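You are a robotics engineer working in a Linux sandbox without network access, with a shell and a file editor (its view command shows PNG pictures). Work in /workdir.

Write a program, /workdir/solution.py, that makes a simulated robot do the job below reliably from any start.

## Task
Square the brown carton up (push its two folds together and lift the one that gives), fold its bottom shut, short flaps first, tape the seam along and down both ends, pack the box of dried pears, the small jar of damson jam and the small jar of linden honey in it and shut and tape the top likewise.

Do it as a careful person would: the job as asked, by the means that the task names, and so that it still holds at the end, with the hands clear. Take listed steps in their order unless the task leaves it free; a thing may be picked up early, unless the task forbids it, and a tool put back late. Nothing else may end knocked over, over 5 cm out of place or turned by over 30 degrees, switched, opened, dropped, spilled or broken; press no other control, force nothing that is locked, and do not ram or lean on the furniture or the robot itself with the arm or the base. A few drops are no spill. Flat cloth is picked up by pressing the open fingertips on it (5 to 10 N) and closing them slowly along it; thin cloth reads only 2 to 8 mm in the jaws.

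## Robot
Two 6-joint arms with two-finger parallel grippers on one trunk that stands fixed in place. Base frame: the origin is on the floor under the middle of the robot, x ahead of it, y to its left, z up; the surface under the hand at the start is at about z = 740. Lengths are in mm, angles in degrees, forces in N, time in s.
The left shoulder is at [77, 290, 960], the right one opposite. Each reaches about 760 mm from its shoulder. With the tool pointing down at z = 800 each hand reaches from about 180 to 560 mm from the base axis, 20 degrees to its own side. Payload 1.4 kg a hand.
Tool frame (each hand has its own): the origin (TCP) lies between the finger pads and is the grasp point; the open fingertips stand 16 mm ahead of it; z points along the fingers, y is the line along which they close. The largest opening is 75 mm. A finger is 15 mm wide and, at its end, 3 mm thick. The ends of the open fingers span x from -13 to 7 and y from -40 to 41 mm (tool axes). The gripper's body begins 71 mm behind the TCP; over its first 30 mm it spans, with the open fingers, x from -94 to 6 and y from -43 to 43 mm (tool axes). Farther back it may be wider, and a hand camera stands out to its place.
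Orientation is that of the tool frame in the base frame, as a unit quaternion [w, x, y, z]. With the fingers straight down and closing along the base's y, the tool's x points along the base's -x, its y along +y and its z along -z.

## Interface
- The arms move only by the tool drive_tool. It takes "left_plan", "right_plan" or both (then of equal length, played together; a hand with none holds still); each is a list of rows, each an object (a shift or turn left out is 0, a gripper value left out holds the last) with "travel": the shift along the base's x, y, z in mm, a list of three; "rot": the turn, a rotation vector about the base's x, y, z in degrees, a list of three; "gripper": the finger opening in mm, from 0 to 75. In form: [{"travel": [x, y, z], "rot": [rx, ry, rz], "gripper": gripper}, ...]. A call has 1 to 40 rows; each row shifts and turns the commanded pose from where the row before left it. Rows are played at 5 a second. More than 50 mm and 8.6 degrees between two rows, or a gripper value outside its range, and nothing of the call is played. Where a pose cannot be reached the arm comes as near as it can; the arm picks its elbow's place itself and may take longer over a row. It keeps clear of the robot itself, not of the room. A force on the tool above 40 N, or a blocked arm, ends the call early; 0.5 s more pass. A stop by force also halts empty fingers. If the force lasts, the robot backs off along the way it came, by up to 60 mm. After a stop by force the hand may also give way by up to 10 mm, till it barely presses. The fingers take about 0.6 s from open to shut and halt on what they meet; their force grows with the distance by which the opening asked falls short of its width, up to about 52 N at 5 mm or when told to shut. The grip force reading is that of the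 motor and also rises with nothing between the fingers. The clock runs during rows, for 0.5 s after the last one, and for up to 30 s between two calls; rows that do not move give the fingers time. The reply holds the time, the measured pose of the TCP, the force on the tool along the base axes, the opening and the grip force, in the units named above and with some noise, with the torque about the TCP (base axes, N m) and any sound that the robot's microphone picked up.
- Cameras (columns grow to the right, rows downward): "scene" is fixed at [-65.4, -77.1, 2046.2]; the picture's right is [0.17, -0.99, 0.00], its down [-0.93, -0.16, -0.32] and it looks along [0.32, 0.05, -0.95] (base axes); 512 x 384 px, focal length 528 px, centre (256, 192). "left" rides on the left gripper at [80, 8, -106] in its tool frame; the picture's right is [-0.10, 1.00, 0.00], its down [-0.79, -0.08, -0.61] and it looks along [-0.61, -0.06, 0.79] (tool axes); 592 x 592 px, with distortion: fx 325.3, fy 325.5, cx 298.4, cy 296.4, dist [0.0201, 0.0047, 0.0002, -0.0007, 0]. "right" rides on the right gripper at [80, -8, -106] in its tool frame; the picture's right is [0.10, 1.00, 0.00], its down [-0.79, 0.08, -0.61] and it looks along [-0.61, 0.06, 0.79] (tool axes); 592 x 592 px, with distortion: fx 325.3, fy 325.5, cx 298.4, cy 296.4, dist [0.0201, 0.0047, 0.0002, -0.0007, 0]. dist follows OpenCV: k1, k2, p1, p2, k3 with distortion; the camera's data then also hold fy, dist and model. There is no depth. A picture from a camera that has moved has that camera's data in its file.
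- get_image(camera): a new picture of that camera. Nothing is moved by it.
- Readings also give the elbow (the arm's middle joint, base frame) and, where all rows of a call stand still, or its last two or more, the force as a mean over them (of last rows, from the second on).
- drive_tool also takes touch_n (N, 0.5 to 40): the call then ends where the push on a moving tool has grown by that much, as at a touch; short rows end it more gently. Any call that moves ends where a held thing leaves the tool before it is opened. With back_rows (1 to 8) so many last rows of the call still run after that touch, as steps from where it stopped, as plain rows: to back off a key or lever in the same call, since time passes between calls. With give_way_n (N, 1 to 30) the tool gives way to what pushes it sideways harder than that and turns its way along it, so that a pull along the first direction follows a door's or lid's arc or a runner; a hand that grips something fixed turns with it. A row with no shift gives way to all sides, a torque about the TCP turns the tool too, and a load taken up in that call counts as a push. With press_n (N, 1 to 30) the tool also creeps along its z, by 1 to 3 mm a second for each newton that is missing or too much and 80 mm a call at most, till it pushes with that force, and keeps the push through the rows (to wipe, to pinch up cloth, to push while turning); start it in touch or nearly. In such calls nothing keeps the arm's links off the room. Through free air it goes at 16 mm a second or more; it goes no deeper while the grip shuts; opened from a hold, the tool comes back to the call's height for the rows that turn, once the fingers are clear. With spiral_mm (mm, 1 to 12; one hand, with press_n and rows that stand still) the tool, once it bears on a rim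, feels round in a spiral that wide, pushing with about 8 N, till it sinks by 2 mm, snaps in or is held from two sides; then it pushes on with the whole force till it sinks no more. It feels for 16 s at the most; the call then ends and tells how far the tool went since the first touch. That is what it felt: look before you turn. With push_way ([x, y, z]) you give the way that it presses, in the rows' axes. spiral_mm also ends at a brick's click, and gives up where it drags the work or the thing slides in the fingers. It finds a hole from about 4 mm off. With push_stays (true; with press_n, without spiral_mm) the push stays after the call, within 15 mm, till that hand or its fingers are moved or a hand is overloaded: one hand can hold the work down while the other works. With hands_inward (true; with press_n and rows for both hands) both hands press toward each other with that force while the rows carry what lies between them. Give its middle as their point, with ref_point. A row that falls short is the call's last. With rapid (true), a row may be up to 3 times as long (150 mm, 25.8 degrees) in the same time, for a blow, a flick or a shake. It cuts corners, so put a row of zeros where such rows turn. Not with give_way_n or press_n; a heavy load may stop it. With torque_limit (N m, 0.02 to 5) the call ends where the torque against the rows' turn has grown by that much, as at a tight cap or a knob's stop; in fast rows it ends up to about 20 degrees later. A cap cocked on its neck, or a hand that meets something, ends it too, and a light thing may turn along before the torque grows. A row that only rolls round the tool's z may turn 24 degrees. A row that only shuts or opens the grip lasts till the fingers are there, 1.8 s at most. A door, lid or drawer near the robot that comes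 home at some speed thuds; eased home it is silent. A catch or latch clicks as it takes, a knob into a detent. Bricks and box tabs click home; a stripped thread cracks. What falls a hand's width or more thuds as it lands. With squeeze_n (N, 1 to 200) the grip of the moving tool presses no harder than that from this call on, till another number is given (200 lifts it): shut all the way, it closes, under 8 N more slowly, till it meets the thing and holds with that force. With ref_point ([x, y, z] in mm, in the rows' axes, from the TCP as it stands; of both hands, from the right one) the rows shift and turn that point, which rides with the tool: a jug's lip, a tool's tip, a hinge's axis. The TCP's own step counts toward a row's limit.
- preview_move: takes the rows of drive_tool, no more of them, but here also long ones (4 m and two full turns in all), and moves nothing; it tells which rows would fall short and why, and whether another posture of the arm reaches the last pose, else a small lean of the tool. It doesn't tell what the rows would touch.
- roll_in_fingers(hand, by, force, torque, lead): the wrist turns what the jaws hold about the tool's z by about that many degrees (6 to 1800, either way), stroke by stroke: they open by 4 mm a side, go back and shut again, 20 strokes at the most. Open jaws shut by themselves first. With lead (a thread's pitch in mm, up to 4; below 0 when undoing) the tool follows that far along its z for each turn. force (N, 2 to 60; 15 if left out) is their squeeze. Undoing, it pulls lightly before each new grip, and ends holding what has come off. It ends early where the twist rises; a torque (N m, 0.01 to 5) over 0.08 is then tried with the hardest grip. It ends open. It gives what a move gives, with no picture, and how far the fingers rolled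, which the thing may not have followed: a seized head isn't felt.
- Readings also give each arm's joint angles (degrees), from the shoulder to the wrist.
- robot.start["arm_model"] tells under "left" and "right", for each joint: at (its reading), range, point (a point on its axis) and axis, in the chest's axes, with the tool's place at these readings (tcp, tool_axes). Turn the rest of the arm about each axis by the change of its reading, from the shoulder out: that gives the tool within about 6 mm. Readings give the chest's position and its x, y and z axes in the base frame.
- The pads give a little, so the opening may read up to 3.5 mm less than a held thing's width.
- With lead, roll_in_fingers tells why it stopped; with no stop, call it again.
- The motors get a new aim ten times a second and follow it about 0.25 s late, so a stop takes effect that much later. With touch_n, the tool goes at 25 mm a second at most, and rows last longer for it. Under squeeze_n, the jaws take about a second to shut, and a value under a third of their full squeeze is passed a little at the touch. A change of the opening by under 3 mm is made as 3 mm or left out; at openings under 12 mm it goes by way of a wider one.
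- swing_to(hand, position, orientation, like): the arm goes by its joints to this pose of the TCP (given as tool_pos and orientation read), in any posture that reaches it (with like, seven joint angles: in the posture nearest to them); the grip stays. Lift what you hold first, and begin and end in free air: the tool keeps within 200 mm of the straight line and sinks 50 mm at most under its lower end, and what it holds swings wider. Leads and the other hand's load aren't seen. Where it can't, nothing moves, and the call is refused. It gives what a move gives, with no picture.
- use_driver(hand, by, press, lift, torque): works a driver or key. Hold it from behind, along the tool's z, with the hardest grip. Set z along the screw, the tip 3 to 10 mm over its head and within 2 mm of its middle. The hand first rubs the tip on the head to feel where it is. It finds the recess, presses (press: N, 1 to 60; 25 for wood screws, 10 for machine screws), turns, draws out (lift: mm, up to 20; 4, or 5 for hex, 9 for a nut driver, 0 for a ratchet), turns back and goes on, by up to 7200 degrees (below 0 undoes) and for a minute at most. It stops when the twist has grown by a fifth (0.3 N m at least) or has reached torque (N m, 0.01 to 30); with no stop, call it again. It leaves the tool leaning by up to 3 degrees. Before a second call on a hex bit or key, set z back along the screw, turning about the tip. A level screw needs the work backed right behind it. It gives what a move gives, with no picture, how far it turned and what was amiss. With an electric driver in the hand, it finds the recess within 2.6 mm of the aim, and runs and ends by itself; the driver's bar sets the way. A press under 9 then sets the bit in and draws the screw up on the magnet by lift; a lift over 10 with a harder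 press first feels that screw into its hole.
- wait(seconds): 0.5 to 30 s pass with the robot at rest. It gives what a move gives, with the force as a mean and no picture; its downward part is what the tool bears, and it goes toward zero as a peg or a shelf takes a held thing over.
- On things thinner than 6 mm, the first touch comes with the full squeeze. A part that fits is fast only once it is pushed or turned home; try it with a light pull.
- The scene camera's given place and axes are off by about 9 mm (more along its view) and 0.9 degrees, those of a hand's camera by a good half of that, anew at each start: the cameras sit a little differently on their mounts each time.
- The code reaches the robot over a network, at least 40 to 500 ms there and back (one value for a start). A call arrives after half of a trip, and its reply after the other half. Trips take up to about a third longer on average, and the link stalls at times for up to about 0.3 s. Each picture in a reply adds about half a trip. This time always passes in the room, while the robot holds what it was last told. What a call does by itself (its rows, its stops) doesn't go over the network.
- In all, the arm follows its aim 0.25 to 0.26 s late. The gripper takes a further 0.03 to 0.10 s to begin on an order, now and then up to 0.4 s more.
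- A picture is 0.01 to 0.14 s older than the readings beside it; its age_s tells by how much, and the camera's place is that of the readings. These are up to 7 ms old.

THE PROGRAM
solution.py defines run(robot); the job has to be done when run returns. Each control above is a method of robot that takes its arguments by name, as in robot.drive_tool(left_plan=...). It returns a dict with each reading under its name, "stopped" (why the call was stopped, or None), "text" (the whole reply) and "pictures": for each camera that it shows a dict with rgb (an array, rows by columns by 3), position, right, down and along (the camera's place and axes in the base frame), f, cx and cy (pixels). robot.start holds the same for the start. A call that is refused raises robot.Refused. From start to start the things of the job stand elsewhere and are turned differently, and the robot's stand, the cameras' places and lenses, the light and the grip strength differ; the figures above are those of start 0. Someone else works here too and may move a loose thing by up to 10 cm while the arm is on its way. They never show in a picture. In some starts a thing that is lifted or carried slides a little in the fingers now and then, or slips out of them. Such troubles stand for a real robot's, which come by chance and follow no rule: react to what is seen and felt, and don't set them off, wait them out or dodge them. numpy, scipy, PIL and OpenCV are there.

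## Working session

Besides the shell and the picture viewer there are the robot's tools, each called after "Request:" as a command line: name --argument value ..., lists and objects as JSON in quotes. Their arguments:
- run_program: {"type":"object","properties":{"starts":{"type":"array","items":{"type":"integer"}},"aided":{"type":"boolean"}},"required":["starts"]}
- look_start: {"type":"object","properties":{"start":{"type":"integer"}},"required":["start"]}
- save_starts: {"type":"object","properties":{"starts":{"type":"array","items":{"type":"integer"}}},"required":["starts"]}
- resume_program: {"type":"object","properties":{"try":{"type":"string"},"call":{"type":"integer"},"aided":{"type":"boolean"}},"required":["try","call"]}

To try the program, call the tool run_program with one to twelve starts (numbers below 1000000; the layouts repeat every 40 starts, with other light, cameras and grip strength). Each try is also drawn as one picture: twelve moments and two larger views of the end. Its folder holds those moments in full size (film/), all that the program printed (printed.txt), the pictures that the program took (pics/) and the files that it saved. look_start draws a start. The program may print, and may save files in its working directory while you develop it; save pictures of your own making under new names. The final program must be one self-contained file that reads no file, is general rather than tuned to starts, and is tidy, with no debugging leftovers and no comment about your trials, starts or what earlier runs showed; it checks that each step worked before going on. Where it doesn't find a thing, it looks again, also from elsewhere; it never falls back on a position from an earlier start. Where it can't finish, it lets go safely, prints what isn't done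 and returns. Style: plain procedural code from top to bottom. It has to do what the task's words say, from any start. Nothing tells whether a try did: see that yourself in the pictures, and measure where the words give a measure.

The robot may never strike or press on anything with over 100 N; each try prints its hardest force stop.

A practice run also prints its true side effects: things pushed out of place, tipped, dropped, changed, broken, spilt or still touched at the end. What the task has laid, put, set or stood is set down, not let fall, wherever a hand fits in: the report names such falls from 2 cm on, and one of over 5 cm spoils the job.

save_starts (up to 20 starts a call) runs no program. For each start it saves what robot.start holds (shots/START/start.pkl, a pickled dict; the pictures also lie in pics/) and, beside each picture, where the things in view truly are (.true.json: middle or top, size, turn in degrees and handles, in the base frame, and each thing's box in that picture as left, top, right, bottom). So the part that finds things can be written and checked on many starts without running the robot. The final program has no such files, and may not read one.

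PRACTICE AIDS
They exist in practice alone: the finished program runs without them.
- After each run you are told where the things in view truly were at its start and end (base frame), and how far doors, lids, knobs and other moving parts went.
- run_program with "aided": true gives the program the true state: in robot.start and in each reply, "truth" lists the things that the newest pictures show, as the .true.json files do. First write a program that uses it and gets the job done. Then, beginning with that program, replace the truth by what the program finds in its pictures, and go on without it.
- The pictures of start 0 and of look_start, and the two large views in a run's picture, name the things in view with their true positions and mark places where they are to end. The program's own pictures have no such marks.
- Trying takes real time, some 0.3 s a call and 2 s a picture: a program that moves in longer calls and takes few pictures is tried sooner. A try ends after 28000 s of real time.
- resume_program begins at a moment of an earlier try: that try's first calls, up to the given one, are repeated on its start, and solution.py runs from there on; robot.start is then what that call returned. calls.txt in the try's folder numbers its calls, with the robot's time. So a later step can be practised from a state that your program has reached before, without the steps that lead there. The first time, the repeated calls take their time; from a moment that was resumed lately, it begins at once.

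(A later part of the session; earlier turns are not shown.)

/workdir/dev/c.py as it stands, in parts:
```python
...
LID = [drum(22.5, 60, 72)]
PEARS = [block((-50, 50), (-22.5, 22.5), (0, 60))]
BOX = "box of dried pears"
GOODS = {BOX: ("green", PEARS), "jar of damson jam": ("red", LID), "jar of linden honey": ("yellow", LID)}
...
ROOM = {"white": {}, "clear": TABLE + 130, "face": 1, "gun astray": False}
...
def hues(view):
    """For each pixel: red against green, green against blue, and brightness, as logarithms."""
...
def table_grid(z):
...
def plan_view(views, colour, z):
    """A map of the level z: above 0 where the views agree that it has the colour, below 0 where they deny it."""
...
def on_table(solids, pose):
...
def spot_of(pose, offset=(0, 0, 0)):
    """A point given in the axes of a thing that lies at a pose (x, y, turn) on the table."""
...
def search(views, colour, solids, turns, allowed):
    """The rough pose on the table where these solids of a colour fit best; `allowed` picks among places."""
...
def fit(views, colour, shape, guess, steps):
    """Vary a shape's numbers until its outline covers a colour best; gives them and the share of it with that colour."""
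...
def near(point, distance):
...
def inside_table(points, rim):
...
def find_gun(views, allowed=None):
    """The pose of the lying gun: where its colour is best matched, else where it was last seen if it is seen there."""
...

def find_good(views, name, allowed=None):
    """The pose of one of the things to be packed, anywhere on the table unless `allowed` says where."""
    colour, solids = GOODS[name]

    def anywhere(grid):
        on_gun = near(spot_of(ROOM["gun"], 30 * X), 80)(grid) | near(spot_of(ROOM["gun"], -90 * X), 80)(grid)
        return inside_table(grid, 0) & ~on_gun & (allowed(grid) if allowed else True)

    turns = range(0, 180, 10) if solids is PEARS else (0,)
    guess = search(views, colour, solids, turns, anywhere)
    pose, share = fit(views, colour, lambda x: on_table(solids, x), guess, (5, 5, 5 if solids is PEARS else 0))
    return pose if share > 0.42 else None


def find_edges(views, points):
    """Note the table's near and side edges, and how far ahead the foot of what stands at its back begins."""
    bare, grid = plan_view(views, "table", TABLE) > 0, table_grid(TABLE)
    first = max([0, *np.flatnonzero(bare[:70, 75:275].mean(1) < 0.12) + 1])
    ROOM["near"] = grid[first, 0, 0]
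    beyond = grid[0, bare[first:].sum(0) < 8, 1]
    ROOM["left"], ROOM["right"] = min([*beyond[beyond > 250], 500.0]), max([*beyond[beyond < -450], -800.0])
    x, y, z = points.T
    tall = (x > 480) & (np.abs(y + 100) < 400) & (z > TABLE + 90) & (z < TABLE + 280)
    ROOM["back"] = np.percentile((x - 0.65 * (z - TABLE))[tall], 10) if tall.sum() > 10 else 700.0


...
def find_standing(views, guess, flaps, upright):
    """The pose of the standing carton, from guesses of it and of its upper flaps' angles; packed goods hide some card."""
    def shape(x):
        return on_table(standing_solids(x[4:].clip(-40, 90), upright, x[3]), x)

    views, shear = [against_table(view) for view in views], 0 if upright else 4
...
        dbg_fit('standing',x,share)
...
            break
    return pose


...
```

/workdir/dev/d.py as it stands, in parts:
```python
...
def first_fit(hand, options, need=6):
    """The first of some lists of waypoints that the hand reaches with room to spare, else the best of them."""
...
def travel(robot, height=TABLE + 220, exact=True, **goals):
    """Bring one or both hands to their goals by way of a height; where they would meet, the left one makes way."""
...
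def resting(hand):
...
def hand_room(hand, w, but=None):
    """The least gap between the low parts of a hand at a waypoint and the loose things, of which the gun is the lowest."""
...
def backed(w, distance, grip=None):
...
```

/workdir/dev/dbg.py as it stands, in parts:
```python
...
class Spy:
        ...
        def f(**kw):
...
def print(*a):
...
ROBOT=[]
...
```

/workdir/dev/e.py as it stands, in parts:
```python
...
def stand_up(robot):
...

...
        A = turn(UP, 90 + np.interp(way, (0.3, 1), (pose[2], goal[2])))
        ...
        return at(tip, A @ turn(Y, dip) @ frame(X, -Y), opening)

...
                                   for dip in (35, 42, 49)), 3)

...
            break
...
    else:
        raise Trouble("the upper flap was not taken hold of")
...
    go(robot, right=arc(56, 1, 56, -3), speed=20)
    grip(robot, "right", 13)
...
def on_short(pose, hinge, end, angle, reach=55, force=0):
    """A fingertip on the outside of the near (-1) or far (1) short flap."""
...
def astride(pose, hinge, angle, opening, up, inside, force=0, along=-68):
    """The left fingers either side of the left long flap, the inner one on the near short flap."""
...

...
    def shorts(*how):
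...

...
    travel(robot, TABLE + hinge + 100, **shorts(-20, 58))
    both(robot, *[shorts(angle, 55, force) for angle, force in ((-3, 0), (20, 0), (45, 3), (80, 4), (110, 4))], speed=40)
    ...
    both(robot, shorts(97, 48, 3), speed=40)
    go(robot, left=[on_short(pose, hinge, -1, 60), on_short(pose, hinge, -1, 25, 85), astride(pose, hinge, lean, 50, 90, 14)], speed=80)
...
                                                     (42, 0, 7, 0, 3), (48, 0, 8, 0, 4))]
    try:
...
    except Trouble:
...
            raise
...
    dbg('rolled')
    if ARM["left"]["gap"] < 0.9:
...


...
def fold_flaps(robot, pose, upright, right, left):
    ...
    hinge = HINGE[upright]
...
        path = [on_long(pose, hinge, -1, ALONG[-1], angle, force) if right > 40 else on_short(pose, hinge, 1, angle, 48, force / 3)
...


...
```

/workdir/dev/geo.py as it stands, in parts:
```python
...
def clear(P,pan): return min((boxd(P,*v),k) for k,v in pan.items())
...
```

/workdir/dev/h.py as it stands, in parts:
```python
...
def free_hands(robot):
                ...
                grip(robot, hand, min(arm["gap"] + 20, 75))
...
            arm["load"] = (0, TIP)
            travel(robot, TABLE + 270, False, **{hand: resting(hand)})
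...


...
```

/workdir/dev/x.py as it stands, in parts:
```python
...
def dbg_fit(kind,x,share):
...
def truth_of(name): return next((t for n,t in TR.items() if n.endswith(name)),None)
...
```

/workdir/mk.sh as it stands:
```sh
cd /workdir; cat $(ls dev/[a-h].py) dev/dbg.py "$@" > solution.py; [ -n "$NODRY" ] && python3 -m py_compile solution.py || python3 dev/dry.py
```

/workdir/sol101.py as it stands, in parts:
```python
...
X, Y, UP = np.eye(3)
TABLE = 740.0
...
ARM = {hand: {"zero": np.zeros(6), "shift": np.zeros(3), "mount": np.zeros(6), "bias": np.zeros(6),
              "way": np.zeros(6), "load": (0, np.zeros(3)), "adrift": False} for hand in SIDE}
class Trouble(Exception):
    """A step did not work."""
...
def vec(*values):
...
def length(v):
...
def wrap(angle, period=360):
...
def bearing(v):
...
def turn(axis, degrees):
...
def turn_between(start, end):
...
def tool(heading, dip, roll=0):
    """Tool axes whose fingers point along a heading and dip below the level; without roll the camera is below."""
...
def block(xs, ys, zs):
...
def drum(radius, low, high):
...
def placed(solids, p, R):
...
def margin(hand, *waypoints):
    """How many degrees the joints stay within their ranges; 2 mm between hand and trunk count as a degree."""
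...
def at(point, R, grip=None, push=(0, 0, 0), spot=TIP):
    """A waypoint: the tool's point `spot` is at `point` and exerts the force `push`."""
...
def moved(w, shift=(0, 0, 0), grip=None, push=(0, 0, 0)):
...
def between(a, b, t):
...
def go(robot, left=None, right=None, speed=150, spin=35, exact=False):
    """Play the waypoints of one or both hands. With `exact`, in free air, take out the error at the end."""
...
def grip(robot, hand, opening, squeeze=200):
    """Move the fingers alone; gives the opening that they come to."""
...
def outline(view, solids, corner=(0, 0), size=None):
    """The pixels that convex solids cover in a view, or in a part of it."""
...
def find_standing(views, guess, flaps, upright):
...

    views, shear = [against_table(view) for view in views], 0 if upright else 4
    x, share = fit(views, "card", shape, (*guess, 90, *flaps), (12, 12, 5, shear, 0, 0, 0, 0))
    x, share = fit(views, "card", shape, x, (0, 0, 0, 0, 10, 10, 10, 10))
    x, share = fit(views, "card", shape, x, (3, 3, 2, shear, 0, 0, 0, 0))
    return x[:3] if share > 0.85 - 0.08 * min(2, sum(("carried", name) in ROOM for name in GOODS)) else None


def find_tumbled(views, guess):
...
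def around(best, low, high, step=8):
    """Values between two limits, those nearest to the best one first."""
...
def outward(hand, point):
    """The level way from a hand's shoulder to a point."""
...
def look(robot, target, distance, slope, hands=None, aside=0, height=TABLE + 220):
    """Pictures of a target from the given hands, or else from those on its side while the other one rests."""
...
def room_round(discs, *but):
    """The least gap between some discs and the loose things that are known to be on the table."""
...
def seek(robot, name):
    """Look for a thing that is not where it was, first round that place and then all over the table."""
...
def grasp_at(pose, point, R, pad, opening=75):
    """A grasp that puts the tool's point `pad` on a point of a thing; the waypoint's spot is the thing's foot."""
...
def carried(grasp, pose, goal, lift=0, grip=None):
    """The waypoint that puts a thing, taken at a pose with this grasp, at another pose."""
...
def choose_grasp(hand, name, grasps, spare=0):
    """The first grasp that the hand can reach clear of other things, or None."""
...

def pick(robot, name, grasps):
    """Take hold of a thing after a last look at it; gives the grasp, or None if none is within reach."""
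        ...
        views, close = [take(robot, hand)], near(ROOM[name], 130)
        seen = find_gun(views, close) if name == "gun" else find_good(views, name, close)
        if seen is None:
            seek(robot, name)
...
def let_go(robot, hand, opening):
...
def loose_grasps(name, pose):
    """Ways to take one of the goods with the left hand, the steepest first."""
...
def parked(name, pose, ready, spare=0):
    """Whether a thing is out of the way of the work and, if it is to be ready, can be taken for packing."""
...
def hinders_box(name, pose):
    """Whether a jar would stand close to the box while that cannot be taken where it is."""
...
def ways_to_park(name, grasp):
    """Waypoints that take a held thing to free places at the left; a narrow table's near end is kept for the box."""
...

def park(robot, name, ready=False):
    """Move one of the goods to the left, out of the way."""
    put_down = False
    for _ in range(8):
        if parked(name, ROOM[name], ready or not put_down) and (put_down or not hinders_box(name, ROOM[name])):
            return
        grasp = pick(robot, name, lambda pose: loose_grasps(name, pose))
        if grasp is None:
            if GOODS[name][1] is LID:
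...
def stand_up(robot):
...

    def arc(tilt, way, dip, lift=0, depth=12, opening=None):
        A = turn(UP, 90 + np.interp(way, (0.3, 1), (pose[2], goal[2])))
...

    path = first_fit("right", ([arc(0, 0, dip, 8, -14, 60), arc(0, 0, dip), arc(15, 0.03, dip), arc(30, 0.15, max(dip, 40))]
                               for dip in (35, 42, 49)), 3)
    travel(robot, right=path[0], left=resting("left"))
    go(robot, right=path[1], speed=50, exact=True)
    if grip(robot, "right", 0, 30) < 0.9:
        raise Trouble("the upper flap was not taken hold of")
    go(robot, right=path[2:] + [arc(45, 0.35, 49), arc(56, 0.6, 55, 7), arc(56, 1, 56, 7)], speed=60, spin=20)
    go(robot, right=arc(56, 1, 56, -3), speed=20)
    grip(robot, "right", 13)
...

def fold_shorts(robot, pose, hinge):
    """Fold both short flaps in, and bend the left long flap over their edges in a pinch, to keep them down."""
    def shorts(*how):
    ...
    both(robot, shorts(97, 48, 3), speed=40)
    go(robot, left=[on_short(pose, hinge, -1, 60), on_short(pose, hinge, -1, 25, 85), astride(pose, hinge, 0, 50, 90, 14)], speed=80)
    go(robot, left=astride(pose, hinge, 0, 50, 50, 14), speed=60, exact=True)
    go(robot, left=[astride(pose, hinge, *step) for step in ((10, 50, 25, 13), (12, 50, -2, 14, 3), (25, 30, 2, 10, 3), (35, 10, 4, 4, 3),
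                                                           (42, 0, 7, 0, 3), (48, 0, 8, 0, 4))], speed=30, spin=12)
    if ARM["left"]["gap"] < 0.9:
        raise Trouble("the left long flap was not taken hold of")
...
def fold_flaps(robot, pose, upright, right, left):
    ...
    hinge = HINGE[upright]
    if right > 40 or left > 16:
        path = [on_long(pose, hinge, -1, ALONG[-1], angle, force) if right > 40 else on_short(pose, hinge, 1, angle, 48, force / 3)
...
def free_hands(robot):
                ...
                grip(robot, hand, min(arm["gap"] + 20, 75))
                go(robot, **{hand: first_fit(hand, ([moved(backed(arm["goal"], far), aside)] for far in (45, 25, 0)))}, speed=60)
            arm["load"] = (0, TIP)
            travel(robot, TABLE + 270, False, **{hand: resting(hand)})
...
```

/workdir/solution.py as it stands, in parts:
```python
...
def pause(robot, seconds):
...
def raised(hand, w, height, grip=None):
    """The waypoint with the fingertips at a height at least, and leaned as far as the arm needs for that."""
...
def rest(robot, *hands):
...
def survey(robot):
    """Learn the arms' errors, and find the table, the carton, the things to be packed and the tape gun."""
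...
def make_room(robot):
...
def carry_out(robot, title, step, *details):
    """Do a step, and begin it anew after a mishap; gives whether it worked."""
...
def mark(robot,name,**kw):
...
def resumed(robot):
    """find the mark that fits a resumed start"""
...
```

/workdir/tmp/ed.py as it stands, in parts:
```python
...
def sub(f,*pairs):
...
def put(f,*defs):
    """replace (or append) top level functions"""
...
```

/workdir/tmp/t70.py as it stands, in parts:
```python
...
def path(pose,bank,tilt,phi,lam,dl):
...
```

```bash
cd /workdir/tmp && grep -n "astray" ../dev/*.py | cut -c1-170 && python3 - <<'E'
from ed import *
sub('e','''    def arc(tilt, way, dip, lift=0, depth=12, opening=None):''','''    def arc(tilt, way, dip, lift=0, depth=13, opening=None):''',
'''    path = first_fit("right", ([arc(0, 0, dip, 8, -14, 60), arc(0, 0, dip), arc(15, 0.03, dip), arc(30, 0.15, max(dip, 40))]
                               for dip in (35, 42, 49)), 3)
    travel(robot, right=path[0], left=resting("left"))
    go(robot, right=path[1], speed=50, exact=True)
    if grip(robot, "right", 0, 30) < 0.9:
        raise Trouble("the upper flap was not taken hold of")
    go(robot, right=path[2:] + [arc(45, 0.35, 49), arc(56, 0.6, 55, 7), arc(56, 1, 56, 7)], speed=60, spin=20)
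''','''    def way_up():
        return first_fit("right", ([arc(0, 0, dip, 8, -14, 60), arc(0, 0, dip), arc(15, 0.03, dip), arc(30, 0.15, max(dip, 40))]
                                   for dip in (35, 42, 49)), 3)

    travel(robot, right=way_up()[0], left=resting("left"))
    # The slanting jaws stay the farther apart the more of the flap they hold.
    for enough in (5.8, 5, 0.9):
        go(robot, right=way_up()[1], speed=50, exact=True)
        if grip(robot, "right", 0, 30) > enough:
            break
        grip(robot, "right", 60)
        start = start - 6 * turn(UP, pose[2]) @ Y
    else:
        raise Trouble("the upper flap was not taken hold of")
    go(robot, right=way_up()[2:] + [arc(45, 0.35, 49), arc(56, 0.6, 55, 7), arc(56, 1, 56, 7)], speed=60, spin=20)
    if ARM["right"]["gap"] < 0.9:
        raise Trouble("the upper flap slipped out of the fingers")
''',
'''def fold_shorts(robot, pose, hinge):
    """Fold both short flaps in, and bend the left long flap over their edges in a pinch, to keep them down."""''',
'''def fold_shorts(robot, pose, hinge, left):
    """Fold both short flaps in, and bend the left long flap on from its angle over their edges in a pinch, to keep them down."""''',
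'''on_short(pose, hinge, -1, 25, 85), astride(pose, hinge, 0, 50, 90, 14)], speed=80)
    go(robot, left=astride(pose, hinge, 0, 50, 50, 14), speed=60, exact=True)
    go(robot, left=[astride(pose, hinge, *step) for step in ((10, 50, 25, 13), (12, 50, -2, 14, 3), (25, 30, 2, 10, 3), (35, 10, 4, 4, 3),
                                                           (42, 0, 7, 0, 3), (48, 0, 8, 0, 4))], speed=30, spin=12)
''','''on_short(pose, hinge, -1, 25, 85), astride(pose, hinge, lean, 50, 90, 14)], speed=80)
    go(robot, left=astride(pose, hinge, lean, 50, 50, 14), speed=60, exact=True)
    bend = [astride(pose, hinge, *step) for step in ((10, 50, 25, 13), (12, 50, -2, 14, 3), (25, 30, 2, 10, 3), (35, 10, 4, 4, 3),
                                                     (42, 0, 7, 0, 3), (48, 0, 8, 0, 4))]
    try:
        go(robot, left=bend, speed=30, spin=12)
    except Trouble:
        # Jaws that wedge on the fold halt the wrist near the end; that bend is enough.
        if ARM["left"]["gap"] > 9:
            raise
        go(robot, left=bend[-2], speed=30, spin=12)
''',
'''    travel(robot, TABLE + hinge + 100, **shorts(-20, 58))''','''    lean = np.clip(left - 10, 0, 12)
    travel(robot, TABLE + hinge + 100, **shorts(-20, 58))''',
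'''    if right > 40 or left > 16:''','''    if right > 40 or left > 24:''',
'''        fold_shorts(robot, pose, hinge)''','''        fold_shorts(robot, pose, hinge, left)''')
sub('h','''                go(robot, **{hand: first_fit(hand, ([moved(backed(arm["goal"], far), aside)] for far in (45, 25, 0)))}, speed=60)
''','''                ways = [[moved(backed(arm["goal"], far), aside)] for far in (95, 70, 45, 25, 0)]
                go(robot, **{hand: first_fit(hand, [way for way in ways[:2] if hand_room(hand, way[0]) > 10] + ways[2:], 2)}, speed=60)
''')
sub('c','''    x, share = fit(views, "card", shape, (*guess, 90, *flaps), (12, 12, 5, shear, 0, 0, 0, 0))
    x, share = fit(views, "card", shape, x, (0, 0, 0, 0, 10, 10, 10, 10))
    x, share = fit(views, "card", shape, x, (3, 3, 2, shear, 0, 0, 0, 0))
    dbg_fit('standing',x,share)
    return x[:3] if share > 0.85 - 0.08 * min(2, sum(("carried", name) in ROOM for name in GOODS)) else None
''','''    least = 0.85 - 0.08 * min(2, sum(("carried", name) in ROOM for name in GOODS))
    best, pose = least, None
    for aside in (0, -50, 50):
        x = (*guess[:2], guess[2] + aside, 90, *flaps)
        for steps in ((12, 12, 5, shear, 0, 0, 0, 0), (0, 0, 0, 0, 10, 10, 10, 10), (3, 3, 2, shear, 0, 0, 0, 0)):
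            x, share = fit(views, "card", shape, x, steps)
        dbg_fit('standing',x,share)
        if 66 < x[3] < 100 and share > best + 0.03 * (aside != 0):
            best, pose = share, x[:3]
        if best > least + 0.05:
            break
    return pose
''')
E
cat ../dev/x1.py; sed -n '/^def footprint/,/^def room_round/p' ../dev/d.py; sed -n '/^def resumed/,/^def /p;/^def mark/,/^def /p' ../dev/dbg.py
```

```text
../dev/c.py:15:ROOM = {"white": {}, "clear": TABLE + 130, "face": 1, "gun astray": False}
../dev/d.py:189:    seen = None if ROOM["gun astray"] else find_gun(look(robot, spot_of(ROOM["gun"]), 380, 55, ("right",)))
../dev/d.py:193:            ROOM["gun astray"] = True
../dev/d.py:197:    ROOM["gun"], ROOM["gun astray"] = seen, False
../dev/d.py:258:            ROOM["held"], ROOM["gun astray"] = (w["spot"], w["R"].T @ turn(UP, seen[2])), name == "gun"
../dev/f.py:41:    ROOM["gun"], ROOM["gun astray"] = goal, False
../dev/f.py:70:    ROOM["gun astray"] = True
../dev/f.py:85:            ROOM["gun astray"] = True
../dev/f.py:121:    if ROOM["gun astray"]:
def main(robot):
    resumed(robot)
    try: move_gun(robot,gun_stand())
    except Trouble as e: print(e);dbg_trouble();free_hands(robot)
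    print(TR['red tape gun'])
def footprint(name, pose):
    """Discs (x, y, radius) that cover a thing on the table."""
    discs = {"gun": [(-130, -18, 28), (-80, -18, 28), (-30, -20, 35), (38, 8, 56), (120, -35, 45)],
             BOX: [(-30, 0, 30), (0, 0, 27), (30, 0, 30)]}.get(name, [(0, 0, 27)])
    return np.array([(*spot_of(pose, (x, y, 0))[:2], radius) for x, y, radius in discs])


def room_round(discs, *but):
def mark(robot,name,**kw):
    pause(robot,0.5);kw['t']=robot.t
    pickle.dump(({k:globals()[k] for k in KEEP if k in globals()},kw,robot.n),open('mark_%s.pkl'%name,'wb'));print('MARK',name,'call',robot.n,'t=%d'%robot.t,tr())
def restore(robot,path):
def resumed(robot):
    """find the mark that fits a resumed start"""
    import glob
    if DRY:
        f=sorted(glob.glob('/workdir/runs/*/mark_%s.pkl'%os.environ.get('M','*')),key=os.path.getmtime)[-1];kw=restore(robot,f[14:]);kw['name']=f.split('mark_')[1].split('.')[0]
        globals().update(find_standing=lambda v,g,f,u:(g,90,f),find_gun=lambda v,a=None:ROOM['gun'],find_good=lambda v,n,a=None:ROOM[n],settle=lambda *a:None,check_gun=lambda r:None,grip=lambda r,h,o,s=200:o or(21 if s==200 else 44));return kw
    if robot.start.get('time_s',1)==0: return None
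    for f in sorted(glob.glob('/workdir/runs/*/mark_*.pkl'),key=os.path.getmtime)[::-1]:
        g,kw,n=pickle.load(open(f,'rb'))
        if 'ROOM' in g and all(length(g['ARM'][h]['read'][0]-robot.start[h+'_tool_pos'])<0.45 for h in ARM) and abs(kw.get('t',robot.start['time_s'])-robot.start['time_s'])<0.45:
            kw=restore(robot,f[14:]);kw['name']=f.split('mark_')[1].split('.')[0];print('resumed',f[14:]);return kw
    raise Exception('no mark')
def dbg(*a): print(ROBOT[0].n,*a,st('left'),st('right'),tr())
```

```bash
cd /workdir/tmp && python3 - <<'E'
from ed import *
sub('c','''PEARS = [block(''','''TOPPLED = placed(LID + [drum(22, 4, 50)], vec(-66, 0, 27), turn(Y, 90))                # the lid and glass of a jar on its side
PEARS = [block(''',
'''"face": 1, "gun astray": False}''','''"face": 1, "astray": {}}''',
'''    colour, solids = GOODS[name]

    def anywhere(grid):
        on_gun = near(spot_of(ROOM["gun"], 30 * X), 80)(grid) | near(spot_of(ROOM["gun"], -90 * X), 80)(grid)
        return inside_table(grid, 0) & ~on_gun & (allowed(grid) if allowed else True)

    turns = range(0, 180, 10) if solids is PEARS else (0,)
    guess = search(views, colour, solids, turns, anywhere)
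''','''    colour, solids = GOODS[name]
    turns = range(0, 180, 10) if solids is PEARS else (0,)
    guess = search(views, colour, solids, turns, lambda grid: beside_gun(grid) & (allowed(grid) if allowed else True))
''',
'''def find_good(views''','''def beside_gun(grid):
    """The places on the table that the gun does not take up."""
    return inside_table(grid, 0) & ~near(spot_of(ROOM["gun"], 30 * X), 80)(grid) & ~near(spot_of(ROOM["gun"], -90 * X), 80)(grid)


def find_good(views''',
'''def find_edges(views''','''def fit_toppled(views, name, guess):
    return fit(views, GOODS[name][0], lambda x: on_table(TOPPLED[:1], x), guess, (5, 5, 12))


def find_toppled(views, name):
    """The pose of a jar's lid if the jar lies on its side; the glass is on that side of it which shows more detail."""
    def detail(pose):
        masks = [outline(view, on_table(TOPPLED[1:], pose)) & ~outline(view, on_table(TOPPLED[:1], pose)) & view["open"] for view in views]
        return sum(cv2.mean(np.hypot(*np.gradient(hues(view)[..., 2])).clip(0, 0.05), mask)[0] for view, mask in zip(views, masks))

    grid = table_grid(TABLE)
    votes = cv2.blur(plan_view(views, GOODS[name][0], TABLE + 27), (4, 4)) - 9 * ~beside_gun(grid)
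    x, y, _ = grid.reshape(-1, 3)[votes.argmax()]
    pose, share = max((fit_toppled(views, name, (x, y, angle)) for angle in (0, 60, 120)), key=lambda found: found[1])
    dbg_toppled(name,pose,share,detail(pose),detail(pose+180*UP))
    return max(pose, pose + 180 * UP, key=detail) if share > 0.55 else None


def find_edges(views''')
sub('d','''None if ROOM["gun astray"] else''','''None if ROOM["astray"].get("gun") else''',
'''            ROOM["gun astray"] = True''','''            ROOM["astray"]["gun"] = True''',
'''ROOM["gun"], ROOM["gun astray"] = seen, False''','''ROOM["gun"], ROOM["astray"]["gun"] = seen, False''',
'''ROOM["held"], ROOM["gun astray"] = (w["spot"], w["R"].T @ turn(UP, seen[2])), name == "gun"''','''ROOM["held"], ROOM["astray"][name] = (w["spot"], w["R"].T @ turn(UP, seen[2])), True''',
'''def pick(robot, name, grasps):''','''def pick(robot, name, grasps, toppled=False):''',
'''        seen = find_gun(views, close) if name == "gun" else find_good(views, name, close)
''','''        if toppled:
            seen = fit_toppled(views + ROOM["views"], name, ROOM[name])[0]
        else:
            seen = find_gun(views, close) if name == "gun" else find_good(views, name, close)
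''',
'''def park(robot, name, ready=False):
    """Move one of the goods to the left, out of the way."""
    put_down = False
    for _ in range(8):
        if parked(name, ROOM[name], ready or not put_down) and (put_down or not hinders_box(name, ROOM[name])):
            return
        grasp = pick(robot, name, lambda pose: loose_grasps(name, pose))
''','''def is_toppled(robot, name):
    """Look for one of the goods that was not set down; gives whether it is a jar that lies on its side."""
    for target in [] if name == BOX else [ROOM[name], vec(400, 200, 0), vec(500, -50, 0)]:
        ROOM["views"] = [look(robot, spot_of(target), 370, slope, ("left",), aside)[0] for slope, aside in ((55, -45), (82, 0), (55, 45))]
        seen = find_toppled(ROOM["views"], name)
        if seen is not None:
            ROOM[name] = seen
            return True
        if find_good(ROOM["views"], name) is not None:
            break
    seek(robot, name)
    return False


def raise_jar(robot, name):
    """Take a lying jar by its lid, lift it and turn it upright; gives the grasp as for a standing jar, or None."""
    def grasps(pose):
        return [grasp_at(pose, 27 * UP, tool(pose[2] + end, dip), vec(-1, 0, 5)) for end, dip in ((0, 122), (0, 117), (180, 45), (180, 53))]

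    def options():
        for aside in around(0, -150, 150, 15):
            steps = [(90, 0), (100, 30), (110, 60), (110, 90), (70, 90)]
            turns = [turn(UP, aside * tilt / 90) @ turn(turn(UP, ROOM[name][2]) @ Y, -tilt) for _, tilt in steps]
            yield [at(spot_of(ROOM[name], (height + 45) * UP), R @ lying["R"], spot=(-1, 0, 5)) for (height, _), R in zip(steps, turns)]

    lying = pick(robot, name, grasps, True)
    if lying is None:
        return None
    path = first_fit("left", options(), 20)
    go(robot, left=path[:-1], speed=80)
    grasp = grasp_at(ROOM[name], 66 * UP, path[-1]["R"], vec(-1, 0, 5))
    ARM["left"]["taken"] = grasp
    return grasp


def park(robot, name, ready=False):
    """Move one of the goods to the left, out of the way."""
    put_down, toppled = False, ROOM["astray"].get(name) and is_toppled(robot, name)
    for _ in range(8):
        if toppled and not put_down:
            grasp = raise_jar(robot, name)
        elif parked(name, ROOM[name], ready or not put_down) and (put_down or not hinders_box(name, ROOM[name])):
            ROOM["astray"][name] = False
            return
        else:
            grasp = pick(robot, name, lambda pose: loose_grasps(name, pose))
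''')
s=open('../dev/f.py').read()
s=s.replace('if ROOM["gun astray"]:','if ROOM["astray"].get("gun"):').replace('ROOM["gun astray"]','ROOM["astray"]["gun"]');open('../dev/f.py','w').write(s)
open('../dev/x.py','a').write('''def dbg_toppled(name,pose,share,a,b):
    t=truth_of(name) or {};print(ROBOT[0].n,'toppled?',name[-5:],pose,'%.2f %.3f %.3f'%(share,a,b),t.get('centre'),t.get('tilt'))
''')
E
cat W.py | head -30; cat > t90.py <<'E'
from L import *
import L
# reach sweep for the lying jar
ROOM.update(near=240,left=420,right=-800,back=600,gun=vec(450,-500,0));n='jar of damson jam'
L.pick=lambda r,name,g,t: choose_grasp('left',name,g(ROOM[name]))
M=[]
def go_(r,left,**k): M.append(margin('left',*[between(a,b,t) for a,b in zip(left,left[1:]) for t in(0,.5,1)]))
L.go=go_
for x,y in((280,100),(280,300),(380,160),(380,380),(480,0),(480,250),(560,100),(600,300)):
    o=[]
    for yaw in range(-180,180,30):
        ROOM[n]=vec(x,y,yaw)
        try:
            g=raise_jar(None,n)
            if g is None: o.append('  --  ');continue
            p=first_fit('left',ways_to_park(n,g),4);o.append('%2d/%2d '%(M[-1],margin('left',*p)))
        except Trouble as e: o.append('  T   ')
    print(x,y,*o,flush=True)
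E
time python3 t90.py
```

```text
# offline sweep: run steps against an ideal robot, record margins per go() call
from L import *
import L,traceback
from scipy.spatial import cKDTree
REC=[];ALL=[0];GUNNED=[0]
def hull(o): return np.unique(np.vstack([(s[:,None]+s).reshape(-1,3)/2 for s in gripper_solids(o)+[BOOM]]+[MOTOR]),axis=0)
HG,HC=hull(22),hull(0)
GP=np.vstack([block(range(-153,-22,26),(-29,-7),(14,44)),drum(55,4,54)+vec(38,7.5,0),drum(12,2,56)[::3]+vec(141,-50,0),block(range(-20,141,20),(-45,-20),(0,))])
class Ideal:
    def __getattr__(s,n): return lambda **k: None
def armpts(h,w):
    P=links(h,joints(h,w))[0];return np.vstack([np.linspace(P[i],P[i+1],8) for i in (1,2,3,4)])
def mygo(robot,left=None,right=None,**k):
    paths={h:[w] if isinstance(w,dict) else list(w) for h,w in(('left',left),('right',right)) if w}
    n=max(map(len,paths.values()));P={h:[ARM[h]['goal']]+paths.get(h,[]) for h in ARM};P={h:p+p[-1:]*(n+1-len(p)) for h,p in P.items()}
    m=np.full(7,999.)
    for i in range(n):
        for t in(0.33,0.67,1):
            w={h:between(P[h][i],P[h][i+1],t) for h in ARM};c={h:(HG if GUNNED[0] and h=='right' else HAND)@w[h]['R'].T+w[h]['p'] for h in ARM};a={h:armpts(h,w[h]) for h in ARM}
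            d=lambda A,B:cKDTree(A).query(B)[0].min()
            al=np.vstack(list(c.values())+[L.EXTRA(w)]);al=al[(np.abs(al[:,1]+100)<350)&(al[:,2]<1040)]
            m=np.minimum(m,[margin('left',w['left']),margin('right',w['right']),d(c['left'],c['right']),min(d(a['left'],c['right'])-45,d(a['right'],c['left'])-45,d(a['left'],a['right'])-90),(ROOM['back']+0.65*(al[:,2]-TABLE)-al[:,0]).min() if len(al) else 999,min(np.hypot(a[h][:,0]+30,(np.abs(a[h][:,1])-40).clip(0)).min()-78 for h in ARM),d((GP@ROOM['held'][1].T+ROOM['held'][0])@w['right']['R'].T+w['right']['p'],HC@w['left']['R'].T+w['left']['p']) if GUNNED[0] else 999])
    for h in ARM: w=P[h][-1];ARM[h].update(goal=dict(w,grip=None),p=w['p'],R=w['R'],q=joints(h,w))
    f=[x for x in traceback.extract_stack() if '/dev/' in x.filename and x.name not in('both','travel','look','rest','follow')];REC.append(('%s:%d'%(f[-1].name,f[-1].lineno) if f else '-',m));return 'rip snap'
L.EXTRA=lambda w:np.zeros((0,3));L.go=mygo;L.pause=L.dbg=lambda *a:None;L.grip=lambda r,h,o,s=0:o or 3;L.take=lambda r,c:None
def reset(work=405,back=700):
    ROOM.update(work=work,back=back,near=work-85,left=400,right=-800)
    for h in ARM: w=resting(h);ARM[h].update(goal=w,p=w['p'],R=w['R'],gap=75,q=joints(h,w))
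def sweep(fn,cases,lim=(4,4,25,25,10,15,15)):
    R={}Traceback (most recent call last):
  File "/workdir/tmp/t90.py", line 16, in <module>
    p=first_fit('left',ways_to_park(n,g),4);o.append('%2d/%2d '%(M[-1],margin('left',*p)))
  File "/workdir/dev/d.py", line 24, in first_fit
    for option in options:
                  ^^^^^^^
  File "/workdir/dev/d.py", line 317, in ways_to_park
    and not (gap > 18 and hinders_box(name, goal))):
                          ~~~~~~~~~~~^^^^^^^^^^^^
  File "/workdir/dev/d.py", line 302, in hinders_box
    box = ROOM[BOX]
          ~~~~^^^^^
KeyError: 'box of dried pears'

real	0m0.908s
user	0m0.740s
sys	0m0.169s
```

```bash
cd /workdir/tmp && python3 - <<'E'
from ed import *
put('d','''def raise_jar(robot, name):
    """Take a lying jar by its lid, lift it and turn it upright; gives the grasp as for a standing jar, or None."""
    def grasps(pose):
        return [grasp_at(pose, 27 * UP, tool(pose[2] + end, dip), pad) for end, dip in ((0, 122), (0, 117), (180, 45), (180, 53))]

    def options():
        axis = turn(UP, ROOM[name][2]) @ Y
        for height, aside in itertools.product((91, 161), around(0, -150, 150, 15)):
            path = [at(spot_of(ROOM[name], height * UP), turn(UP, aside * t) @ turn(axis, -90 * t) @ lying["R"], spot=pad)
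                    for t in np.linspace(0, 1, 5)]
            if height > 91 or min(hand_room("left", w, name) for w in path) > 20:
                yield path

    pad = vec(-1, 0, 5)
    lying = pick(robot, name, grasps, True)
    if lying is None:
        return None
    path = first_fit("left", options(), 20)
    go(robot, left=path, speed=80)
    ARM["left"]["taken"] = grasp_at(ROOM[name], 66 * UP, path[-1]["R"], pad)
    return ARM["left"]["taken"]
''')
E
sed -i "s/gun=vec(450,-500,0));/gun=vec(450,-500,0));ROOM[BOX]=None;/" t90.py; time python3 t90.py
```

```text
280 100   --     --     --   14/ 4  10/ 4  10/ 4  10/ 4  13/ 4  11/ 4    T      --     --  
280 300   --     --     --    7/ 4   4/ 4   0/ 7   2/ 4   0/ 4   4/ 7   7/ 7    --     --  
380 160 25/20   9/ 4  30/ 4  16/ 4    --     --     --   13/20  29/11  25/11  32/35  27/35 
380 380 22/22  24/15  30/15  31/ 5  24/ 5  12/ 7    --     --   13/12  25/26  30/26  28/28 
480 0   T     0/ 4    --     --     --     --     --     --     --     T      T      T   
480 250 25/14  22/ 9  21/ 4  18/ 4    --     --     --     --     --   30/15  26/30  20/30 
560 100   T      T      --     --     --     --     --     --     --     T      T      T   
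600 300   T      T      T      --     --     --     --     --     --     --     T      T   
real	0m5.264s
user	0m5.241s
sys	0m0.076s
```

```bash
cd /workdir/tmp && python3 - <<'E'
from ed import *
put('d','''def raise_jar(robot, name):
    """Take a lying jar by its lid, lift it and turn it upright; gives the grasp as for a standing jar, or None."""
    def grasps(pose):
        postures = (180, 45), (180, 53), (0, 120), (180, 70), (180, 90), (180, 110), (0, 100), (0, 80), (0, 60), (0, 45)
        return [grasp_at(pose, 27 * UP, turn(UP, pose[2]) @ turn(X, lean) @ tool(*posture), pad, 66)
                for lean in (0, 20, -20) for posture in postures]

    pad = vec(-1, 0, 7)
    for _ in range(4):
        lying = pick(robot, name, grasps, True)
        if lying is None:
            break
        pose = ROOM[name]
        for aside in around(0, -150, 150, 15):
            path = [at(spot_of(pose, 91 * UP), turn(UP, aside * t) @ turn(turn(UP, pose[2]) @ Y, -90 * t) @ lying["R"], spot=pad)
                    for t in np.linspace(0, 1, 5)]
            if path[-1]["R"][2, 2] < -0.45 and margin("left", *path) > 12 and min(hand_room("left", w, name) for w in path) > 15:
                go(robot, left=path, speed=80)
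                ARM["left"]["taken"] = grasp_at(pose, 66 * UP, path[-1]["R"], pad)
                return ARM["left"]["taken"]
        lay_handier(robot, name, lying)
    return None
''')
sub('d','def raise_jar(','''def lay_handier(robot, name, grasp):
    """Lay the jar that is held on its side at a free place within easy reach, its lid turned toward the left shoulder."""
    def cost(spot):
        room = room_round(np.linspace(pose * (X + Y), spot, 4)[1:], name)
        return length((spot - pose)[:2]) + 3 * abs(length(outward("left", spot)) - 360) - 6 * min(room, 110)

    pose = ROOM[name]
    spot = min(block(np.arange(ROOM["near"] + 70, 500, 15), np.arange(-40, ROOM["left"] - 70, 15), (0,)), key=cost)
    angle = wrap(bearing(outward("left", spot)) + 180 - pose[2])
    courses = [np.linspace(pose, spot + (pose[2] + part * angle) * UP, 5) for part in (1, 0.8, 0.6, 0.4, -0.6, 0)]
    path = first_fit("left", ([carried(grasp, pose, p, 25) for p in course] for course in courses), 4)
    go(robot, left=path, speed=80, exact=True)
    go(robot, left=moved(path[-1], -27 * UP), speed=30)
    let_go(robot, "left", 66)
    ROOM[name] = spot
    if not is_toppled(robot, name):
        raise Trouble("the %s does not lie where it was laid" % name)


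def raise_jar(''')
E
cat > t90.py <<'E'
from L import *
import L
# reach sweep for the lying jar
ROOM.update(near=240,left=420,right=-800,back=600,gun=vec(450,-500,0));ROOM[BOX]=None;n='jar of damson jam'
G=[0];M=[];N=[0]
def pk(r,name,g,t): G[0]=choose_grasp('left',name,g(ROOM[name]));G[1:]=[ROOM[name]];N[0]+=1;return G[0]
def go_(r,left,**k):
    if isinstance(left,dict): G[2:]=[left]
    else: M.append(margin('left',*[between(a,b,t) for a,b in zip(left,left[1:]) for t in(0,.5,1)]))
def top(r,name): ROOM[name]=vec(*ROOM[name][:2],G[1][2]+turn_between(G[0]['R'],G[2]['R'])[2]);return True
L.go=go_;L.pick=pk;L.let_go=lambda *a:0;L.is_toppled=top
for x,y in((280,100),(280,300),(380,160),(380,380),(480,0),(480,250),(560,100),(600,300)):
    o=[]
    for yaw in range(-180,180,30):
        ROOM[n]=vec(x,y,yaw);N[0]=0;M.clear()
        try:
            g=raise_jar(None,n)
            if g is None: o.append('  %d--  '%N[0]);continue
            p=first_fit('left',ways_to_park(n,g),4);o.append('%d:%2d/%2d'%(N[0],min(M),margin('left',*p)))
        except Trouble as e: o.append('   T   ')
    print(x,y,*o,flush=True)
E
time python3 t90.py
```

```text
280 100   4--     4--     4--   1:15/ 4   4--   2:16/18 2:10/17 2:15/15 1:15/16   4--     4--     4--  
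280 300 2:11/26 2: 6/26 2:10/26 2:15/18 2: 5/16 2:13/13 2:18/18 2:11/22 2:16/16 3:11/12 2:10/26 2: 6/26
380 160 1:13/13 1:20/20 1:15/20 1:17/ 4 2: 6/19 2:19/20 2:11/12 2: 4/15 1:27/ 8 1:17/17 1:17/17 1:17/17
380 380 1:22/22 1:15/15 1:15/15 1:15/15 1:14/ 4 2: 6/19 2:19/20 2:11/12 2: 4/15 1:26/23 1:13/13 1:13/13
480 0 2:16/20 2:16/20 1:26/ 4 2: 7/17 2: 7/ 5 2: 7/20 2: 7/16 2: 8/20 1:20/20 2:16/20 2:16/20 2:16/20
480 250 1:16/ 9 1:21/ 9 1:27/ 9 1:18/ 4 2:12/12 2:26/ 4 2: 8/18 2: 4/22 2:10/26 1:19/30 1:25/30 1:20/30
560 100 2:22/26 2:22/26 1:13/ 9 2:10/16 2:11/18 2:25/ 4 2:26/ 9 2: 6/13 2: 8/27 2:22/26 2:22/26 2:22/26
600 300 2:22/26 2:22/26 2:22/26 1:12/17 2: 6/21 2:24/ 4 2:12/12 2:13/20 2: 6/17 1:12/20 2:22/26 2:22/26
real	0m8.443s
user	0m8.157s
sys	0m0.141s
```

```bash
cd /workdir/tmp && python3 - <<'E'
from ed import *
sub('d','np.arange(ROOM["near"] + 70, 500, 15)','np.arange(max(ROOM["near"] + 70, 350), 500, 15)')
E
python3 t90.py | head -2; cd ..; cat > dev/x3.py <<'E'
def main(robot):
    if not resumed(robot): survey(robot);make_room(robot);mark(robot,'m1')
    rng=np.random.default_rng(int(ROOM['gun'][0]))
    for name in list(GOODS)[1:]*2:
        g=pick(robot,name,lambda p:loose_grasps(name,p));spot=vec(max(ROOM['near']+130,rng.uniform(380,470)),rng.uniform(120,150),TABLE)
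        def options():
            for yaw in rng.uniform(-180,180,20):
                yield [at(spot+h*UP,turn(turn(UP,yaw)@Y,t)@tool(bearing(outward('left',spot)),90),spot=vec(-1,0,7)) for h,t in((160,0),(85,0),(80,30),(66,48))]
        path=first_fit('left',options());go(robot,left=[raised('left',g,TABLE+150)]+path,speed=80);let_go(robot,'left',70);pause(robot,3);rest(robot,'left')
        print('LAID',truth_of(name));print('result',carry_out(robot,'parking',park,name),truth_of(name))
    print('ALL DONE')
E
NODRY=1 ./mk.sh dev/x.py dev/x3.py; python3 -m py_compile solution.py
```

```text
280 100   4--     4--     4--   1:15/ 4 2:11/ 5 2:16/20 2:14/24 2:19/19 1:15/16   4--     4--     4--  
280 300 2:11/26 2: 6/26 2:10/26 2:18/14 2: 8/18 2:15/15 2:16/16 2: 9/19 2:13/13 3:16/24 2:10/26 2: 6/26Traceback (most recent call last):
  File "/workdir/tmp/t90.py", line 21, in <module>
    print(x,y,*o,flush=True)
    ~~~~~^^^^^^^^^^^^^^^^^^^
BrokenPipeError: [Errno 32] Broken pipe
Exception ignored on flushing sys.stdout:
BrokenPipeError: [Errno 32] Broken pipe
```

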